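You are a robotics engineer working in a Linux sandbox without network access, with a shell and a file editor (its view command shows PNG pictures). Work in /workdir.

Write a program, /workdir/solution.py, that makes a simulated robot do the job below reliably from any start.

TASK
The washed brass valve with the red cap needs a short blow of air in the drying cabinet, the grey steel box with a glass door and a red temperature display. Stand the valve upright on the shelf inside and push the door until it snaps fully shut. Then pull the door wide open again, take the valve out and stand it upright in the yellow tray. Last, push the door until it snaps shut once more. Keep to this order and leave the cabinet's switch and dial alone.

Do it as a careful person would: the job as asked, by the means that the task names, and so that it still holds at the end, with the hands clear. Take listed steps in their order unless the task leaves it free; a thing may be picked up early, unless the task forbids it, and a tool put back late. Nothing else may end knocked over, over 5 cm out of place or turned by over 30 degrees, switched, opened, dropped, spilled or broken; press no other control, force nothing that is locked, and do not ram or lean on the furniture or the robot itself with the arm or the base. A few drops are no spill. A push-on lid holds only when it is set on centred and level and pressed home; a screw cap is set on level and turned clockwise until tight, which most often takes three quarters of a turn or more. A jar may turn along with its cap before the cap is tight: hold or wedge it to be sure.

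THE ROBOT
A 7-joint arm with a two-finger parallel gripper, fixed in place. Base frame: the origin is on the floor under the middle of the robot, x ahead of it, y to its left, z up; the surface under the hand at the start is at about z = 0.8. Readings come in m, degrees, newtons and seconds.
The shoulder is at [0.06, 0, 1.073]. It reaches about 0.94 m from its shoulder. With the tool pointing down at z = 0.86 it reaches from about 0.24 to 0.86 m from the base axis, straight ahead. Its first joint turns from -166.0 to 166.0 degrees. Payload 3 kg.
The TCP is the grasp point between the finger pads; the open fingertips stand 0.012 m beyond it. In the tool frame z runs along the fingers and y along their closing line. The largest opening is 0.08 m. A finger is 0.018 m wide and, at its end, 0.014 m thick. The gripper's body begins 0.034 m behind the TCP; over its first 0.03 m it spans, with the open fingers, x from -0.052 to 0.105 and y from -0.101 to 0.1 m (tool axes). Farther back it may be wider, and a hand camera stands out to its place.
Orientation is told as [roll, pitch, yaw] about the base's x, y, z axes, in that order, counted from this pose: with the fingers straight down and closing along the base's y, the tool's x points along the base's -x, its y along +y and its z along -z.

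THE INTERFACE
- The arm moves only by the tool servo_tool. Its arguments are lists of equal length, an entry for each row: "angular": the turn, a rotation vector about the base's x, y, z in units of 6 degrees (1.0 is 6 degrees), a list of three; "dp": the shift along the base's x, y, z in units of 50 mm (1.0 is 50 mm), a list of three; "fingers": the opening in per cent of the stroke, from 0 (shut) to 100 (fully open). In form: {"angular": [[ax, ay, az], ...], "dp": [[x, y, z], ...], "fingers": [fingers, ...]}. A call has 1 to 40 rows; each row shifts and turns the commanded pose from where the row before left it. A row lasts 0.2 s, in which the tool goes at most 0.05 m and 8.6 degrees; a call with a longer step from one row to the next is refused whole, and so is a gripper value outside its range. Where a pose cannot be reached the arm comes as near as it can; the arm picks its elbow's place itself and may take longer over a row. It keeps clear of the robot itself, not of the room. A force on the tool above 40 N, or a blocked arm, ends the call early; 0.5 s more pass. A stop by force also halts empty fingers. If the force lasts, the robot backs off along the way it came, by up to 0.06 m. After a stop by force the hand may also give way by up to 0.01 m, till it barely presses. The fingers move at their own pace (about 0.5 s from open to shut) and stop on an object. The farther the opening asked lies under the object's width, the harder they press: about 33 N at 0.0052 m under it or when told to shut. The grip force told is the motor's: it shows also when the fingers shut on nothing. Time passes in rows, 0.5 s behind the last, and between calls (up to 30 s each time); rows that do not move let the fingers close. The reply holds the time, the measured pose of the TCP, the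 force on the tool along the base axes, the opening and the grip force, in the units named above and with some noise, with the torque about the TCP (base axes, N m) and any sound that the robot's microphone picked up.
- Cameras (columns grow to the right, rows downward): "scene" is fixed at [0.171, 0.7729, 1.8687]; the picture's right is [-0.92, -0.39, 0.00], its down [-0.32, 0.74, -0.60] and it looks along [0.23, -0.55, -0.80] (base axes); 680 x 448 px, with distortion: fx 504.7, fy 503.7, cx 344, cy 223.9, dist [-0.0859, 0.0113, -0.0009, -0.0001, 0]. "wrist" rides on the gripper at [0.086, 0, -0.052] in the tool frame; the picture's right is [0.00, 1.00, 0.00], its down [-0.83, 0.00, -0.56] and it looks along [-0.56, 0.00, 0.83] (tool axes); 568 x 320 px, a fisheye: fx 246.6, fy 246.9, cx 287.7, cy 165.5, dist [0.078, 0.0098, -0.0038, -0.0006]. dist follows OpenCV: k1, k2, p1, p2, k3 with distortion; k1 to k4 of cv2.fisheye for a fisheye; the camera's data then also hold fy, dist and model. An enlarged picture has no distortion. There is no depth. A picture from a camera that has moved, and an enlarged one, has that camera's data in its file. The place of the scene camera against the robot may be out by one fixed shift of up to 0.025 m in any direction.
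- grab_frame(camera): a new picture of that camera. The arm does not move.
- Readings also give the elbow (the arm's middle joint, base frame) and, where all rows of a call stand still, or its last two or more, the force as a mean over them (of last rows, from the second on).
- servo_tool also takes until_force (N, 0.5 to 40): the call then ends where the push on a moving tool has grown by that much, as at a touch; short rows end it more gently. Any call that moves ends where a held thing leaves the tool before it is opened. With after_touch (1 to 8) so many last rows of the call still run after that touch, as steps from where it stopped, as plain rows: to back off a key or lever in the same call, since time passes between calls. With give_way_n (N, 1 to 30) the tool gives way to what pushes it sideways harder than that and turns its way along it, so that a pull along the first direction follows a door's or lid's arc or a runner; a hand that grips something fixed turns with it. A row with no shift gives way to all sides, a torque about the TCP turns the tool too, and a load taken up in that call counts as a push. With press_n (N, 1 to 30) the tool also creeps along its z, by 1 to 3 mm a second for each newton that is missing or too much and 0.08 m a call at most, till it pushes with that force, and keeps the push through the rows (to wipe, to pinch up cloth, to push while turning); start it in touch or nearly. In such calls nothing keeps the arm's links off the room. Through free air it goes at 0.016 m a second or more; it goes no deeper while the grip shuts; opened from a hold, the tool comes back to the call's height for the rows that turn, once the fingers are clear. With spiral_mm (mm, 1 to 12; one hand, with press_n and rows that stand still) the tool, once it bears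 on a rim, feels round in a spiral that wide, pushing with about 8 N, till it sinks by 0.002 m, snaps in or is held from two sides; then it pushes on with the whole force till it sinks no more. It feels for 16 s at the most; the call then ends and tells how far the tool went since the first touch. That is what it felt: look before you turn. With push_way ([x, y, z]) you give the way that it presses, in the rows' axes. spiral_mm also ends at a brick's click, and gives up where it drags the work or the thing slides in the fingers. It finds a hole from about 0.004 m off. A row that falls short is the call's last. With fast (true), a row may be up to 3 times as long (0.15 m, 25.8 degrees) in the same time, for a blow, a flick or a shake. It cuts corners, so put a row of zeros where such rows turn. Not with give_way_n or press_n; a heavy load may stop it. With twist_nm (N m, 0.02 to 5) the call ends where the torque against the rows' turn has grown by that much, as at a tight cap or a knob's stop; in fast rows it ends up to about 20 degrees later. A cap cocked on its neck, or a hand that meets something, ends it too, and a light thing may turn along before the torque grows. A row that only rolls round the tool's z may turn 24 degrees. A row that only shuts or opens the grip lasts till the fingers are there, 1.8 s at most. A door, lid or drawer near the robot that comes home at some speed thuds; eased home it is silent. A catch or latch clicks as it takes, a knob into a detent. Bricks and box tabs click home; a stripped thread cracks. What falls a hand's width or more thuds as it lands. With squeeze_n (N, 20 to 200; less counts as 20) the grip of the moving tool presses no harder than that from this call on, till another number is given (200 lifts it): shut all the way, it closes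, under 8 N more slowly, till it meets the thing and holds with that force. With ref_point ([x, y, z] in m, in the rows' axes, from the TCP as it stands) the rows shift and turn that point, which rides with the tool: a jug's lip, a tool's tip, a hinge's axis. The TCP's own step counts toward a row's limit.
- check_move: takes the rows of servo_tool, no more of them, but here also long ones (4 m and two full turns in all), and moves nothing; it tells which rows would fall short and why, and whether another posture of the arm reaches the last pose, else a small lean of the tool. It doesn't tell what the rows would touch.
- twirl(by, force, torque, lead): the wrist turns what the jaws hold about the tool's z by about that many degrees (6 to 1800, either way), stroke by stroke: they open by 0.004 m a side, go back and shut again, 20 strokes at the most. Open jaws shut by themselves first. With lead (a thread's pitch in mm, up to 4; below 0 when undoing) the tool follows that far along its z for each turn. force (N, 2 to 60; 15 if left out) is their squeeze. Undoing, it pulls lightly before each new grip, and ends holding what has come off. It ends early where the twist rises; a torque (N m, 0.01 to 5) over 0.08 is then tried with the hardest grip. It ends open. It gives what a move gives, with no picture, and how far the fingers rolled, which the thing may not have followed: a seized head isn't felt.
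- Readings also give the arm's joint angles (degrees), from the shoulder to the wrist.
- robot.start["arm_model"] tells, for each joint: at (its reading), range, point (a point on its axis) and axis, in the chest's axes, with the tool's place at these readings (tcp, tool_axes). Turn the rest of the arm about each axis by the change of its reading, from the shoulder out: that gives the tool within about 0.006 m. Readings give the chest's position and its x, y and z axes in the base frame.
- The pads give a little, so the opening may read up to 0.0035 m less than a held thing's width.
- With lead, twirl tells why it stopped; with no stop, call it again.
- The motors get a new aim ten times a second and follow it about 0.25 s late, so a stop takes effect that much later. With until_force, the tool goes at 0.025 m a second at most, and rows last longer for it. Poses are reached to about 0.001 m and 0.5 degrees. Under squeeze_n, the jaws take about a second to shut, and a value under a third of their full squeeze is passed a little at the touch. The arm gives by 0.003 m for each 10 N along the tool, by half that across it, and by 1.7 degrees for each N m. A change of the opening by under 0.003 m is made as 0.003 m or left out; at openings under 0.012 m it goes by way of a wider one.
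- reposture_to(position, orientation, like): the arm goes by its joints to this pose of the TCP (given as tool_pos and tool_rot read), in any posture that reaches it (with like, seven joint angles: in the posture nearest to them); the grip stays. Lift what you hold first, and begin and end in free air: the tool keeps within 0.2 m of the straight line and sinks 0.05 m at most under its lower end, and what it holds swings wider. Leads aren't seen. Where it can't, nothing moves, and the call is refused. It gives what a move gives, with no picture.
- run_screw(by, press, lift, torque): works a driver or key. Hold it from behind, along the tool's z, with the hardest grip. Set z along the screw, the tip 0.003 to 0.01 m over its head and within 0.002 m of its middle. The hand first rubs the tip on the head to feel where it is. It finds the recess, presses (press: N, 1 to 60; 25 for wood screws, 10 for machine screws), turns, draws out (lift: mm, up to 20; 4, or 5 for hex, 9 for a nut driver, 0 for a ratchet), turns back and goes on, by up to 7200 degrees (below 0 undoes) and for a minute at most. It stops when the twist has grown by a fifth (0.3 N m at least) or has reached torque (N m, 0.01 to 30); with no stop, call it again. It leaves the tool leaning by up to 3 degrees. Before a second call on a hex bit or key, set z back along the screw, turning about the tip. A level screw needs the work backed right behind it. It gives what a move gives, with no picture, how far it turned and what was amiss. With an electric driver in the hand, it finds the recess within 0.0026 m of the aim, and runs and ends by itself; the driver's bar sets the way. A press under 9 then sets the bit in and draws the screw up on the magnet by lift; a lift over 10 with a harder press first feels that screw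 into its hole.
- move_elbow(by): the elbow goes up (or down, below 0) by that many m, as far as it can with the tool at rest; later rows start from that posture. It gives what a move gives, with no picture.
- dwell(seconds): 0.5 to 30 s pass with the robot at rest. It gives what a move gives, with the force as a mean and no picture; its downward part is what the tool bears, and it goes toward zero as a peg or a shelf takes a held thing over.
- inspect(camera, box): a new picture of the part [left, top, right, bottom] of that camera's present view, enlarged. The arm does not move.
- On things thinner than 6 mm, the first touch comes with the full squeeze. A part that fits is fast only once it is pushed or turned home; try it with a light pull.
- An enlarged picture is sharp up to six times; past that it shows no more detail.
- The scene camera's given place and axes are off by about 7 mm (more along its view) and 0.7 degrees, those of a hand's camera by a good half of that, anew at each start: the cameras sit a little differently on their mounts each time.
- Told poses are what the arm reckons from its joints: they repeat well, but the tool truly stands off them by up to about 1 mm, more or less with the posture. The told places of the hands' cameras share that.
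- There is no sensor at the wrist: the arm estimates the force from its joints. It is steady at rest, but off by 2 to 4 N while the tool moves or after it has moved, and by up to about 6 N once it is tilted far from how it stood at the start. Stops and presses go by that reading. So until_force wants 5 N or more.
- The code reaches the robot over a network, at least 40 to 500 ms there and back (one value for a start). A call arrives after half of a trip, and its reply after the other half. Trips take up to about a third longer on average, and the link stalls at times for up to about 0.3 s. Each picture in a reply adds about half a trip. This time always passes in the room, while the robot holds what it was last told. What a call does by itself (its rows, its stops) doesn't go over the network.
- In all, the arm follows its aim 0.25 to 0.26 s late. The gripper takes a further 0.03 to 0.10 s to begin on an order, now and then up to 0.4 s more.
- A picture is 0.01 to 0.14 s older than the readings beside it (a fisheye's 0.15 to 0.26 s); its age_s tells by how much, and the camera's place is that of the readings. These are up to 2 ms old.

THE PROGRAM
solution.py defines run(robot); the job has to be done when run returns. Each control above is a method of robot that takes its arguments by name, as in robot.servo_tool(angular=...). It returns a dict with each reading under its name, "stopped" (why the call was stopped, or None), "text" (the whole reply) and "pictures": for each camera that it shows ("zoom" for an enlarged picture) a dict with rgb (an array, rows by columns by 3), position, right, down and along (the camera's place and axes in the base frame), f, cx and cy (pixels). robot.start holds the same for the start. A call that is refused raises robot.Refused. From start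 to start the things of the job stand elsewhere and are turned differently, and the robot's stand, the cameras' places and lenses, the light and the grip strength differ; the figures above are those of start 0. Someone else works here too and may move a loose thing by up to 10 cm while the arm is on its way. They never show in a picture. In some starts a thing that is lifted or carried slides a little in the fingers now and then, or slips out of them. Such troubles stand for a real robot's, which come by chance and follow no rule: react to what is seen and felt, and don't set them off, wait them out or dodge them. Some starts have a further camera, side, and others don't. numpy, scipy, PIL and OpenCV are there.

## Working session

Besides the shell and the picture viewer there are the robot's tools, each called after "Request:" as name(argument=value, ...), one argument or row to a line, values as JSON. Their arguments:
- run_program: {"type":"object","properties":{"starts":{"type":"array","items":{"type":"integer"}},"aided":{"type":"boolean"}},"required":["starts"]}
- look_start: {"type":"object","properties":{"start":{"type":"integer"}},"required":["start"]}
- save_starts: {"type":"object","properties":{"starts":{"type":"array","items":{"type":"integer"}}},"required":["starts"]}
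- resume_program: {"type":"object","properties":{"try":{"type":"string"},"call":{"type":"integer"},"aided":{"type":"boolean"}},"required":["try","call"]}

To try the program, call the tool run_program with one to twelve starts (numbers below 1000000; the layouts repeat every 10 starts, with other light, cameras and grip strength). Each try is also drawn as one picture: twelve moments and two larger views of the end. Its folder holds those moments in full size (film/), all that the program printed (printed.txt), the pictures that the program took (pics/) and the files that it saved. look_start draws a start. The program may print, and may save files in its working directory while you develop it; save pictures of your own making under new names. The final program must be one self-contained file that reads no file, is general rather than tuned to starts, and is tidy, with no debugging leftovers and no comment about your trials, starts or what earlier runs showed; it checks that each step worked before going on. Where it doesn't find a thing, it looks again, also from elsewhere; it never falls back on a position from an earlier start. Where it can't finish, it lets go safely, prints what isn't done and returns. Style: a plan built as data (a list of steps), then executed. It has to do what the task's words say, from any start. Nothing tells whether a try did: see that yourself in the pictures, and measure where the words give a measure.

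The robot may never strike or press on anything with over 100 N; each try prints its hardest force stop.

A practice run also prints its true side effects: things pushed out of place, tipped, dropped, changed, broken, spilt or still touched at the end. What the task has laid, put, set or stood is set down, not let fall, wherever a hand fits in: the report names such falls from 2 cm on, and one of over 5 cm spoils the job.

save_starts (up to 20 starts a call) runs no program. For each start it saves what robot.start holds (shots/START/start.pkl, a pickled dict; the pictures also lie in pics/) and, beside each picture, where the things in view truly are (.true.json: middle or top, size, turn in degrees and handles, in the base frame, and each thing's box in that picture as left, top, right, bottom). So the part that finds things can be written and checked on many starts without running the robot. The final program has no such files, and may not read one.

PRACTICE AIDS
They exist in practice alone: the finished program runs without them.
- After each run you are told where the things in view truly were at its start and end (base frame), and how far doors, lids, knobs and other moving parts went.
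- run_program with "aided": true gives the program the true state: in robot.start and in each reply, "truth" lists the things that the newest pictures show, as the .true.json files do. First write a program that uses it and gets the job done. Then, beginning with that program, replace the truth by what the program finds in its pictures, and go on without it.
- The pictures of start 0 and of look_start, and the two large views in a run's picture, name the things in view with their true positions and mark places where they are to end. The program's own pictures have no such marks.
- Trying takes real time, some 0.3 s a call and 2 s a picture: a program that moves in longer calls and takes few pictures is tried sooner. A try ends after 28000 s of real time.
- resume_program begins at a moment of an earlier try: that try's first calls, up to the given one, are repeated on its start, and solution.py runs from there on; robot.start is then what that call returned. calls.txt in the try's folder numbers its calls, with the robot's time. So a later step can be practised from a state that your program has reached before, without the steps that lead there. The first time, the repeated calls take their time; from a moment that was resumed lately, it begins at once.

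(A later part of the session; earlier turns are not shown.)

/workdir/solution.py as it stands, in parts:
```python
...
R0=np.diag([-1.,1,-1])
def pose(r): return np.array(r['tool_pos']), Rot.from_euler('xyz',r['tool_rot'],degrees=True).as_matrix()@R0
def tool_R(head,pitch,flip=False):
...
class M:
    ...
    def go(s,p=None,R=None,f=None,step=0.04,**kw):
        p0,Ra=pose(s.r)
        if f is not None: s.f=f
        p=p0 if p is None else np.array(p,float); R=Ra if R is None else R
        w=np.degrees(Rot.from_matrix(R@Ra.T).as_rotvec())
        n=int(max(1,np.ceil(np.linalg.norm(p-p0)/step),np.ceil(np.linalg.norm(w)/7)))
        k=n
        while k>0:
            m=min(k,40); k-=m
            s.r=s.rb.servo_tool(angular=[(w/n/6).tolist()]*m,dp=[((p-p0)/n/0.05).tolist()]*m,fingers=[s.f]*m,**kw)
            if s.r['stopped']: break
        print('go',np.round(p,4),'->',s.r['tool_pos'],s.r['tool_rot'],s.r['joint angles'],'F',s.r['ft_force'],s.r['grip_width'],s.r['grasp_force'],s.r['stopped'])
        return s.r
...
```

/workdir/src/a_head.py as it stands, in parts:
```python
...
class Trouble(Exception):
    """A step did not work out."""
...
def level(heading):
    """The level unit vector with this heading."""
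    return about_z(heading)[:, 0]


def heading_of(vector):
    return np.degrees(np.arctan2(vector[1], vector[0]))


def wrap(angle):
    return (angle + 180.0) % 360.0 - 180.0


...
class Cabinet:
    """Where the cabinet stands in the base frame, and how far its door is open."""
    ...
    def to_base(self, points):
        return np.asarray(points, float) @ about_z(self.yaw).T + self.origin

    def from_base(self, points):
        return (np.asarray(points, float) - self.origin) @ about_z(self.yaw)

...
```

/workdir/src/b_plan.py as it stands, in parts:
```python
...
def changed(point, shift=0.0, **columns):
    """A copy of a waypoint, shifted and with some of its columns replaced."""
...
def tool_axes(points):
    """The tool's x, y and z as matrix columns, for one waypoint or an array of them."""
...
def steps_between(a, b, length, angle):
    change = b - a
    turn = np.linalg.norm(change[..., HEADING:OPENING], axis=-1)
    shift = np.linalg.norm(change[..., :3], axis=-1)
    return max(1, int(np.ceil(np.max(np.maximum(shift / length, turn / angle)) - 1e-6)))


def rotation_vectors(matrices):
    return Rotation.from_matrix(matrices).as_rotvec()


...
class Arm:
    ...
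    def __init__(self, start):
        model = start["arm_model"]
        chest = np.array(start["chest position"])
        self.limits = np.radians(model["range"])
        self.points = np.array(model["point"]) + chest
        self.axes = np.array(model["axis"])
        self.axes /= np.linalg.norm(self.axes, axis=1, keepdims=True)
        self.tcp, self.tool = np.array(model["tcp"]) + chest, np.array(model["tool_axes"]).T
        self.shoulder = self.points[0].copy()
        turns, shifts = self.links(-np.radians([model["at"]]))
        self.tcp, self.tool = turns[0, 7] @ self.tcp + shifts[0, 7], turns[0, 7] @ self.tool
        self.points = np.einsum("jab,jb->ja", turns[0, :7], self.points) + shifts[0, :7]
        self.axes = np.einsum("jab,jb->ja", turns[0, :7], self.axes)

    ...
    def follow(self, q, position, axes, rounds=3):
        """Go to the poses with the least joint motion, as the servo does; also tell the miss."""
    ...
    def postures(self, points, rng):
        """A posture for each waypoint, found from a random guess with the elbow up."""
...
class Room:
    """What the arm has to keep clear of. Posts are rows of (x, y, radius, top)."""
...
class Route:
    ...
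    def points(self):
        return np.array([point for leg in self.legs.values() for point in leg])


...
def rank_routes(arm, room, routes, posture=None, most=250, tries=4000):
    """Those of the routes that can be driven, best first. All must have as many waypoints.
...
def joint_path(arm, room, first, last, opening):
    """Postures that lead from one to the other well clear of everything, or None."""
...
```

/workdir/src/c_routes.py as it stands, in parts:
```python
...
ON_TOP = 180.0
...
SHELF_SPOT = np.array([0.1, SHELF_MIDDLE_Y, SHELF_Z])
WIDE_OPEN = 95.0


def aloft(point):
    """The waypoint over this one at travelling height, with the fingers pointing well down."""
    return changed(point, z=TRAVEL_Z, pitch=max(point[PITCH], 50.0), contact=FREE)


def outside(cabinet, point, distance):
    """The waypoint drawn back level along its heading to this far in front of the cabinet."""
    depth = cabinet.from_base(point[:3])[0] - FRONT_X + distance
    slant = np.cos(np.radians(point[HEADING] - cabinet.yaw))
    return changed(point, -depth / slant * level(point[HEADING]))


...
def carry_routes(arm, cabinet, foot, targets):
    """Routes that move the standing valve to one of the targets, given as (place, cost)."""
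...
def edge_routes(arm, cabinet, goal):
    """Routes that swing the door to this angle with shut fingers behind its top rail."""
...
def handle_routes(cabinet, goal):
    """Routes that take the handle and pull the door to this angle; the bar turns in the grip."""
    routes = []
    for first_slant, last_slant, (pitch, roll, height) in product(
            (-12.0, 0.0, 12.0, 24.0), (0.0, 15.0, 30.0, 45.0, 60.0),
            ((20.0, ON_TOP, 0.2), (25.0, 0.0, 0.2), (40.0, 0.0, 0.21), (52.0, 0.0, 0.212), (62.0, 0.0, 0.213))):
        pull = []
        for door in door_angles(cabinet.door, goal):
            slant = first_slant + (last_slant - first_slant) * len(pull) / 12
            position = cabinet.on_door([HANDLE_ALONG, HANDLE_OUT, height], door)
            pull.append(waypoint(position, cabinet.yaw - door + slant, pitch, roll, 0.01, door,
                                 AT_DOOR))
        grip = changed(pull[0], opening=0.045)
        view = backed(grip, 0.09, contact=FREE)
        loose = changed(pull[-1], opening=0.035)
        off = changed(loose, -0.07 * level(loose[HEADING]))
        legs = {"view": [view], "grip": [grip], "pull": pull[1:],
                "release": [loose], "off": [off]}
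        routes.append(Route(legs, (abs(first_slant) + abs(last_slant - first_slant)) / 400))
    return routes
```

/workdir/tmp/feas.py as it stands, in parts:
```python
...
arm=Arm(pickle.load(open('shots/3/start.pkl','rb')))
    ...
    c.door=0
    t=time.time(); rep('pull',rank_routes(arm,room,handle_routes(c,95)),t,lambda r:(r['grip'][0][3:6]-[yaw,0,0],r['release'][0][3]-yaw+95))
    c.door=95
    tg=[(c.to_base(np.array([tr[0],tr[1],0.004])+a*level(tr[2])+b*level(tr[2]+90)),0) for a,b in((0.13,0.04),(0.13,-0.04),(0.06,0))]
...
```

```bash
cd /workdir && python3 - <<'E'
s=open('src/c_routes.py').read()
s=s.replace("(-12.0, 0.0, 12.0, 24.0), (0.0, 15.0, 30.0, 45.0, 60.0),","(-24.0, -12.0, 0.0, 12.0, 24.0), (0.0, 12.0, 24.0),").replace("first_slant, last_slant, (pitch","first_slant, swivel, (pitch")
s=s.replace("slant = first_slant + (last_slant - first_slant) * len(pull) / 12","slant = first_slant + swivel * len(pull) / 12").replace("(abs(first_slant) + abs(last_slant - first_slant)) / 400","abs(first_slant) / 150 + swivel / 60")
s=s.replace("((20.0, ON_TOP, 0.2), (25.0, 0.0, 0.2), (40.0, 0.0, 0.21), (52.0, 0.0, 0.212), (62.0, 0.0, 0.213))","((5.0, ON_TOP, 0.19), (20.0, ON_TOP, 0.2), (10.0, 0.0, 0.19), (25.0, 0.0, 0.2),\n             (40.0, 0.0, 0.21), (52.0, 0.0, 0.212))")
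s=s.replace("WIDE_OPEN = 95.0","AJAR, WIDE_OPEN = 24.0, 100.0")
a=s.index("def aloft"); b=s.index("def outside"); s=s[:a]+s[b:]
open('src/c_routes.py','w').write(s)
E
sed -i 's/handle_routes(c,95)/handle_routes(c,AJAR)/; s/-yaw+95))/-yaw+AJAR))\n    c.door=AJAR; t=time.time(); rep("open",rank_routes(arm,room,edge_routes(arm,c,100)),t,lambda r:(r["sweep"][0][3:6]))/; s/c.door=95/c.door=100/' tmp/feas.py; python3 tmp/feas.py | sed 's/np.float64//g; s/array//g' | grep -E "pull|open"
cat > src/d_hand.py <<'E'
# ---------------------------------------------------------------- driving the robot

TOOL_AT_ZERO = np.diag([-1.0, 1.0, -1.0])


class Hand:
    """Drives the tool through waypoints and keeps the newest readings."""

    def __init__(self, robot):
        self.robot, self.reading = robot, robot.start
        self.arm = Arm(robot.start)
        self.opening = OPEN
        self.heard = ""

    @property
    def position(self):
        return np.array(self.reading["tool_pos"])

    @property
    def axes(self):
        turn = Rotation.from_euler("xyz", self.reading["tool_rot"], degrees=True)
        return turn.as_matrix() @ TOOL_AT_ZERO

    @property
    def joints(self):
        return np.array(self.reading["joint angles"])

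    @property
    def force(self):
        return np.array(self.reading.get("mean force", self.reading["ft_force"]))

    @property
    def width(self):
        return self.reading["grip_width"]

    def where(self, like):
        """The measured pose as a waypoint, with its angles near those of the given one."""
        _, y, z = self.axes.T
        left = y * np.cos(np.radians(like[ROLL]))
        heading = like[HEADING] + wrap(heading_of(left) - 90 - like[HEADING])
        pitch = np.degrees(np.arctan2(-z[2], z @ level(heading)))
        return changed(like, self.position - like[:3], heading=heading, pitch=pitch)

    def note(self, reading):
        self.reading = reading
        self.heard += reading["text"]
        log(reading)
        return reading["stopped"]

    def rows(self, points, length):
        """Servo rows from the measured pose through the waypoints."""
        path = [self.where(points[0])]
        for point in points:
            count = steps_between(path[-1], point, length, min(6.0, 250 * length))
            path += list(np.linspace(path[-1], point, count + 1)[1:])
        path = np.array(path)
        axes = tool_axes(path)
        axes[0] = self.axes
        turns = np.degrees(rotation_vectors(axes[1:] @ axes[:-1].transpose(0, 2, 1)))
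        return np.diff(path[:, :3], axis=0) / 0.05, turns / 6

    def servo(self, shifts, turns, **options):
        for k in range(0, len(shifts), 40):
            part = np.asarray(shifts[k:k + 40]).tolist()
            stopped = self.note(self.robot.servo_tool(
                dp=part, angular=np.asarray(turns[k:k + 40]).tolist(),
                fingers=[100 * self.opening / OPEN] * len(part), **options))
            if stopped:
                return stopped
        return None

    def drive(self, points, length=0.025, **options):
        """Go through the waypoints in rows of this length; tell why it stopped early, if so."""
        return self.servo(*self.rows(points, length), **options)

    def go(self, points, length=0.025):
        """Go through the waypoints in free air, all the way."""
        stopped = self.drive(points, length)
        if stopped or np.linalg.norm(self.position - points[-1][:3]) > 0.008:
            raise Trouble(f"the hand did not get through ({stopped or 'it fell short'})")

    def shift(self, by, length=0.025, **options):
        count = max(1, int(np.ceil(np.linalg.norm(by) / length)))
        return self.servo([by / count / 0.05] * count, np.zeros((count, 3)), **options)

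    def fingers(self, opening, **options):
        self.opening = opening
        self.servo(np.zeros((3, 3)), np.zeros((3, 3)), **options)

    def take_posture(self, postures):
        """Go by the joints through these postures, in stretches that are nearly straight."""
        for a, b in zip(postures, postures[1:]):
            tcp, _ = self.arm.pose(np.radians(np.linspace(a, b, 9)))
            bulge = np.linalg.norm(tcp - np.linspace(tcp[0], tcp[-1], 9), axis=1).max()
            if bulge > 0.04 or np.abs(b - a).max() > 70:
                self.take_posture([a, (a + b) / 2, b])
                continue
            position, axes = self.arm.pose(np.radians([b]))
            angles = Rotation.from_matrix(axes[0] @ TOOL_AT_ZERO).as_euler("xyz", degrees=True)
            try:
                stopped = self.note(self.robot.reposture_to(
                    position=position[0].tolist(), orientation=angles.tolist(), like=b.tolist()))
            except self.robot.Refused as refusal:
                raise Trouble(f"the arm refused a posture ({refusal})") from None
            print('   like', b.round(1), 'off', (self.joints - b).round(1))
            if stopped or np.abs(self.joints - b).max() > 15:
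                raise Trouble(f"the arm did not reach a posture ({stopped})")


E
cat > tmp/aided1.py <<'E'
np.set_printoptions(precision=4,suppress=True,linewidth=170)
def log(r):
    extra=[l for l in r['text'].split('\n') if l.split(':')[0] not in ('t','tool_pos','tool_rot','ft_force','ft_torque','grip_width','grasp_force','joint angles','elbow','chest position','chest axes','mean force',"joints allow a turn about the tool's z of")]
    print('  t',r['t'],r['tool_pos'],r['tool_rot'],'F',r['ft_force'],'w',r['grip_width'],r['grasp_force'],r['joint angles'],r['stopped'] or '',extra or '')
def run(robot):
    h=Hand(robot); arm=h.arm; T={}
    def see(c='wrist'):
        r=robot.grab_frame(camera=c)
        for t in r['truth']: T[t['name']]=t
        v=[t for t in r['truth'] if t['name'] in('relief valve','dryer door')]
        print('   truth',[(t['centre'],t.get('tilt'),t.get('now'),t.get('yaw')) for t in v])
    for t in robot.start['truth']: T[t['name']]=t
    d=T['dryer door']; pv=np.array(d['pivot']); yaw=np.round((heading_of(np.array(d['centre'])-pv)-172.2)/45)*45
    c=Cabinet(np.array([*pv[:2],0.8]),wrap(yaw),100.)
    def foot(): return np.array(T['relief valve']['centre'])-0.045*UP
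    def start(routes,room):
        t=time.time(); rs=rank_routes(arm,room,routes)
        rs=sorted(rs,key=lambda r:r.cost+np.abs(r.posture-h.joints).sum()/1500)
        r=rs[0]; p=joint_path(arm,room,h.joints,r.posture,h.opening); print('route',len(rs),r.cost,r.gap,r.joint_room,r.posture,len(p),time.time()-t)
        h.take_posture(p); return r
    def go(r,*names,length=0.025):
        pts=[p for n in names for p in r[n]]
        q=np.radians([h.joints]); path=[h.where(pts[0])]+pts
        for a,b in zip(path,path[1:]):
            for p in np.linspace(a,b,20): q,_=arm.follow(q,p[None,:3],tool_axes(p[None]),2)
        print(names); h.go(pts,length); print('   joints-pred',(h.joints-np.degrees(q[0])).round(1),'pos err',h.position-pts[-1][:3])
    def carry(targets):
        f=foot(); room=Room(c,np.array([[*f[:2],0.02,f[2]+0.116]]))
        h.fingers(OPEN)
        r=start(carry_routes(arm,c,f,targets),room); see()
        if np.linalg.norm(foot()-f)>0.01: print('MOVED'); return carry(targets)
        go(r,'ready'); see(); go(r,'grip',length=0.012); see(); h.fingers(SHUT); see()
        go(r,'lift',length=0.01); see(); go(r,'clear'); see(); go(r,'near','over'); see()
        print(h.drive([changed(r['down'][0],0.005*UP)],0.005)); print(h.drive([changed(r['down'][0],-0.008*UP)],0.001,until_force=7), r['down'][0][:3]); see()
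        h.fingers(OPEN); go(r,'back'); see()
    def swing(goal):
        h.fingers(SHUT)
        r=start(edge_routes(arm,c,goal),Room(c)); see()
        go(r,'ready')
        if goal>0:
            go(r,'sweep',length=0.015)
        else:
            last=r['sweep'][-1]; out=c.to_base([-1,0,0])-c.origin
            print(h.drive(r['sweep'][:-1]+[changed(last,0.02*out)],0.015)); see()
            for k in range(30):
                h.shift(-out*(0.002 if k<7 else 0.001)); print('   x',c.from_base(h.position),'F',h.force@out)
                if h.force@out>30: break
            see()
        c.door=goal; go(r,'off'); see(); see('scene')
    carry([(c.to_base(SHELF_SPOT),0)])
    swing(0)
    h.fingers(0.045); r=start(handle_routes(c,AJAR),Room(c)); see(); go(r,'grip',length=0.012); see(); h.fingers(SHUT); see()
    for p in r['pull'][:3]: h.drive([p],0.002)
    print(h.drive(r['pull'][3:],0.01)); see(); h.fingers(0.035); go(r,'off'); c.door=AJAR; see()
    swing(WIDE_OPEN)
    tr=T['stripped parts tray']
    carry([(np.array(tr['top'])+a*level(tr['yaw'])+b*level(tr['yaw']+90),0) for a,b in((0.16,0.05),)])
    swing(0)
E
(cat src/{a_head,b_plan,c_routes,d_hand}.py; echo "import time"; cat tmp/aided1.py) > solution.py
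```

```text
   pull 1316 0.9s cost 1.15 gap 0.024 jr 21 (([ 12.,   5., 180.]), (36.0)) [-56.  37.  73. 131. 119.  36.   9.]
   open 1850 1.4s cost 0.62 gap 0.022 jr 36 [28.719 90.     0.   ] [ 72.  24. -56.  79.  20.  87. -12.]
   pull 751 0.8s cost 0.90 gap 0.025 jr 21 (([-24.,   5., 180.]), (-24.0)) [-85. -31.  86. 153. -92.  49. -24.]
   open 2822 1.4s cost 0.58 gap 0.022 jr 42 [-60.712  90.      0.   ] [-99. -28.  62. 111.  25.  84.  20.]
   pull 881 0.8s cost 1.16 gap 0.020 jr 19 (([-24.,  20., 180.]), (-24.0)) [  -6.   -1.   45.  136. -143.   29.  -26.]
   open 1806 1.2s cost 0.60 gap 0.022 jr 39 [38.186 90.     0.   ] [ 84.  18. -55.  85.  15.  85.  -9.]
   pull 1275 0.8s cost 0.61 gap 0.026 jr 29 (([-12.,   5., 180.]), (-12.0)) [  67.   20.  -81.  145. -126.   49.  -12.]
   open 2974 1.5s cost 0.54 gap 0.022 jr 53 [-64.798  90.      0.   ] [ 33.  15. -68.  92.  14.  83.  31.]
   pull 963 0.8s cost 0.75 gap 0.025 jr 27 (([-24.,   5., 180.]), (-24.0)) [ 84.  14. -78. 147. -93.  67. -28.]
   open 2896 1.4s cost 0.56 gap 0.022 jr 47 [-55.385  90.      0.   ] [-98. -24.  67. 108.  22.  82.  23.]
   pull 181 0.5s cost 1.33 gap 0.025 jr 12 (([-24.,   5., 180.]), (-24.0)) [ -14.  -17.   56.  162. -105.   62.  -22.]
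   open 2023 1.2s cost 0.64 gap 0.022 jr 34 [-21.587  90.      0.   ] [ 85. -34. -54. 117. -27.  85.  63.]
   pull 1316 0.8s cost 1.15 gap 0.024 jr 21 (([ 12.,   5., 180.]), (36.0)) [-56.  37.  73. 131. 119.  36.   9.]
   open 1850 1.2s cost 0.62 gap 0.022 jr 36 [28.719 90.     0.   ] [ 72.  24. -56.  79.  20.  87. -12.]
   pull 881 0.8s cost 1.16 gap 0.020 jr 19 (([-24.,  20., 180.]), (-24.0)) [  -6.   -1.   45.  136. -143.   29.  -26.]
   open 1806 1.2s cost 0.60 gap 0.022 jr 39 [38.186 90.     0.   ] [ 84.  18. -55.  85.  15.  85.  -9.]
   pull 881 0.7s cost 1.16 gap 0.020 jr 19 (([-24.,  20., 180.]), (-24.0)) [  -6.   -1.   45.  136. -143.   29.  -26.]
   open 1806 1.2s cost 0.60 gap 0.022 jr 39 [38.186 90.     0.   ] [ 84.  18. -55.  85.  15.  85.  -9.]
   pull 181 0.5s cost 1.33 gap 0.025 jr 12 (([-24.,   5., 180.]), (-24.0)) [ -14.  -17.   56.  162. -105.   62.  -22.]
   open 2023 1.1s cost 0.64 gap 0.022 jr 34 [-21.587  90.      0.   ] [ 85. -34. -54. 117. -27.  85.  63.]
```

Request:
run_program(
  starts=[3],
  aided=true,
)

```text
start 3: the program ran to its end; ended at 191 s after 132 calls; force stops 0; side effects: none; picture: runs/004_start3/film.png
truly, at the start (base frame, m): relief valve middle [0.523, -0.112, 0.845], turned -80.0 degrees; drying shelf top [0.848, -0.34, 0.886], turned -135.0 degrees; dryer door middle [0.755, 0.044, 0.98], turned to 100.0 degrees (shut 0.0, open 110.0); stripped parts tray top [0.284, -0.461, 0.804], turned 48.0 degrees; setting cap middle [0.523, -0.112, 0.903], turned to 0.0 degrees (shut 0.0, open 180.0); dryer heat dial middle [0.567, -0.406, 1.01], turned to 0.0 degrees (shut 0.0, open 120.0); shaft key middle [0.4, -0.378, 0.812], turned 48.0 degrees; fan switch middle [0.567, -0.406, 0.9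], turned to 90.0 degrees (shut 0.0, open 90.0); shaft key middle [0.43, -0.404, 0.812], turned 48.0 degrees; valve disc middle [0.262, -0.441, 0.812], turned -132.0 degrees
truly, at the end (base frame, m): relief valve middle [0.353, -0.31, 0.849], turned -128.0 degrees; dryer door middle [0.741, -0.235, 0.98], turned to -0.0 degrees (shut 0.0, open 110.0); stripped parts tray top [0.284, -0.461, 0.804], turned 48.0 degrees; dryer heat dial middle [0.567, -0.406, 1.01], turned to 0.0 degrees (shut 0.0, open 120.0); fan switch middle [0.567, -0.406, 0.9], turned to 90.0 degrees (shut 0.0, open 90.0); setting cap middle [0.353, -0.31, 0.906], turned to 0.0 degrees (shut 0.0, open 180.0); shaft key middle [0.43, -0.404, 0.812], turned 48.0 degrees
truly, parts that move: dryer door turns from 0 (shut) to 110 (open) degrees: 100 at the start, -0 to 100.1 on the way, -0 at the end; setting cap turns from 0 (shut) to 180 (open) degrees: 0 at the start, 0 to 0 on the way, 0 at the end; dryer heat dial turns from 0 (shut) to 120 (open) degrees: 0 at the start, 0 to 0 on the way, 0 at the end; fan switch turns from 0 (shut) to 90 (open) degrees: 90 at the start, 90 to 90 on the way, 90 at the end; bath start button slides from 0 (shut) to 4 (open) mm: -0 at the start, -0 to -0 on the way, -0 at the end; coil button slides from 0 (shut) to 4 (open) mm: -0 at the start, -0 to -0 on the way, -0 at the end
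12.1, 0.6] w 0.0 26.2 [-20.2, 14.1, -9.9, 89.4, 2.7, 76.6, -41.0]  
   x [-0.0296 -0.3191  0.3451] F 15.697770542341354
  t 180.3 [0.6192, -0.3065, 1.145] [-0.1, -0.2, 10.7] F [-13.4, 14.0, 0.6] w 0.0 26.4 [-20.2, 14.3, -9.9, 89.2, 2.6, 76.6, -41.0]  
   x [-0.0285 -0.3191  0.345 ] F 19.374725804511403
  t 181.2 [0.6209, -0.3079, 1.1451] [-0.1, -0.2, 10.7] F [-13.0, 12.7, -0.1] w 0.0 26.3 [-20.2, 14.7, -9.9, 88.6, 2.7, 76.7, -41.1]  
   x [-0.0263 -0.3189  0.3451] F 18.17264427649427
  t 182.1 [0.6224, -0.3097, 1.1451] [-0.1, -0.3, 10.7] F [-12.8, 12.7, -0.2] w 0.0 26.3 [-20.3, 15.1, -9.9, 88.0, 2.8, 76.9, -41.2]  
   x [-0.024  -0.3191  0.3451] F 18.031222920256962
  t 183.0 [0.6239, -0.3111, 1.1452] [-0.1, -0.3, 10.7] F [-12.8, 12.9, 0.3] w 0.0 26.1 [-20.4, 15.5, -9.9, 87.5, 2.8, 77.0, -41.3]  ['heard: click']
   x [-0.0219 -0.319   0.3452] F 18.17264427649427
  t 183.9 [0.6246, -0.3118, 1.1449] [-0.1, -0.2, 10.7] F [-13.6, 13.5, 0.3] w 0.0 26.9 [-20.5, 15.7, -10.0, 87.1, 2.9, 77.1, -41.4]  
   x [-0.0209 -0.319   0.3449] F 19.16259377015544
  t 184.8 [0.6253, -0.3124, 1.1452] [-0.1, -0.3, 10.7] F [-15.0, 14.4, 0.1] w 0.0 25.9 [-20.5, 15.9, -10.0, 86.9, 2.9, 77.2, -41.4]  
   x [-0.02   -0.319   0.3452] F 20.788939366884495
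  t 185.7 [0.6257, -0.3128, 1.1452] [-0.1, -0.3, 10.7] F [-15.8, 14.9, -0.5] w 0.0 25.8 [-20.5, 16.1, -10.0, 86.7, 2.9, 77.3, -41.4]  
   x [-0.0194 -0.319   0.3452] F 21.70817818242701
  t 186.6 [0.6258, -0.313, 1.1451] [-0.1, -0.3, 10.7] F [-17.3, 15.8, -0.2] w 0.0 26.2 [-20.5, 16.1, -10.0, 86.6, 2.9, 77.3, -41.4]  
   x [-0.0192 -0.319   0.3451] F 23.405234457274723
  t 187.6 [0.6258, -0.313, 1.1451] [-0.1, -0.3, 10.7] F [-20.7, 18.5, -0.2] w 0.0 26.3 [-20.5, 16.2, -10.0, 86.6, 2.9, 77.3, -41.4]  
   x [-0.0192 -0.319   0.3451] F 27.71858582251266
  t 188.5 [0.6258, -0.313, 1.1451] [-0.1, -0.3, 10.7] F [-23.7, 20.8, -0.1] w 0.0 26.6 [-20.5, 16.2, -10.0, 86.6, 3.0, 77.3, -41.4]  
   x [-0.0192 -0.319   0.3451] F 31.466251762801363
   truth [([0.353, -0.31, 0.849], 0, None, -128.0), ([0.741, -0.235, 0.98], None, -0.0, None)]
('off',)
  t 190.4 [0.6171, -0.3067, 1.2027] [0.1, 0.3, 10.7] F [-0.8, 1.1, -1.9] w 0.0 26.7 [-20.4, 14.8, -10.0, 79.9, 2.4, 85.8, -41.0]  
   joints-pred [-0.3  1.6 -0.  -2.1  0.1  0.8 -0.2] pos err [ 0.0045 -0.0056 -0.0013]
   truth [([0.353, -0.31, 0.849], 0, None, -128.0), ([0.741, -0.235, 0.98], None, -0.0, None)]
   truth [([0.353, -0.31, 0.849], 0, None, -128.0), ([0.741, -0.235, 0.98], None, -0.0, None)]
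```

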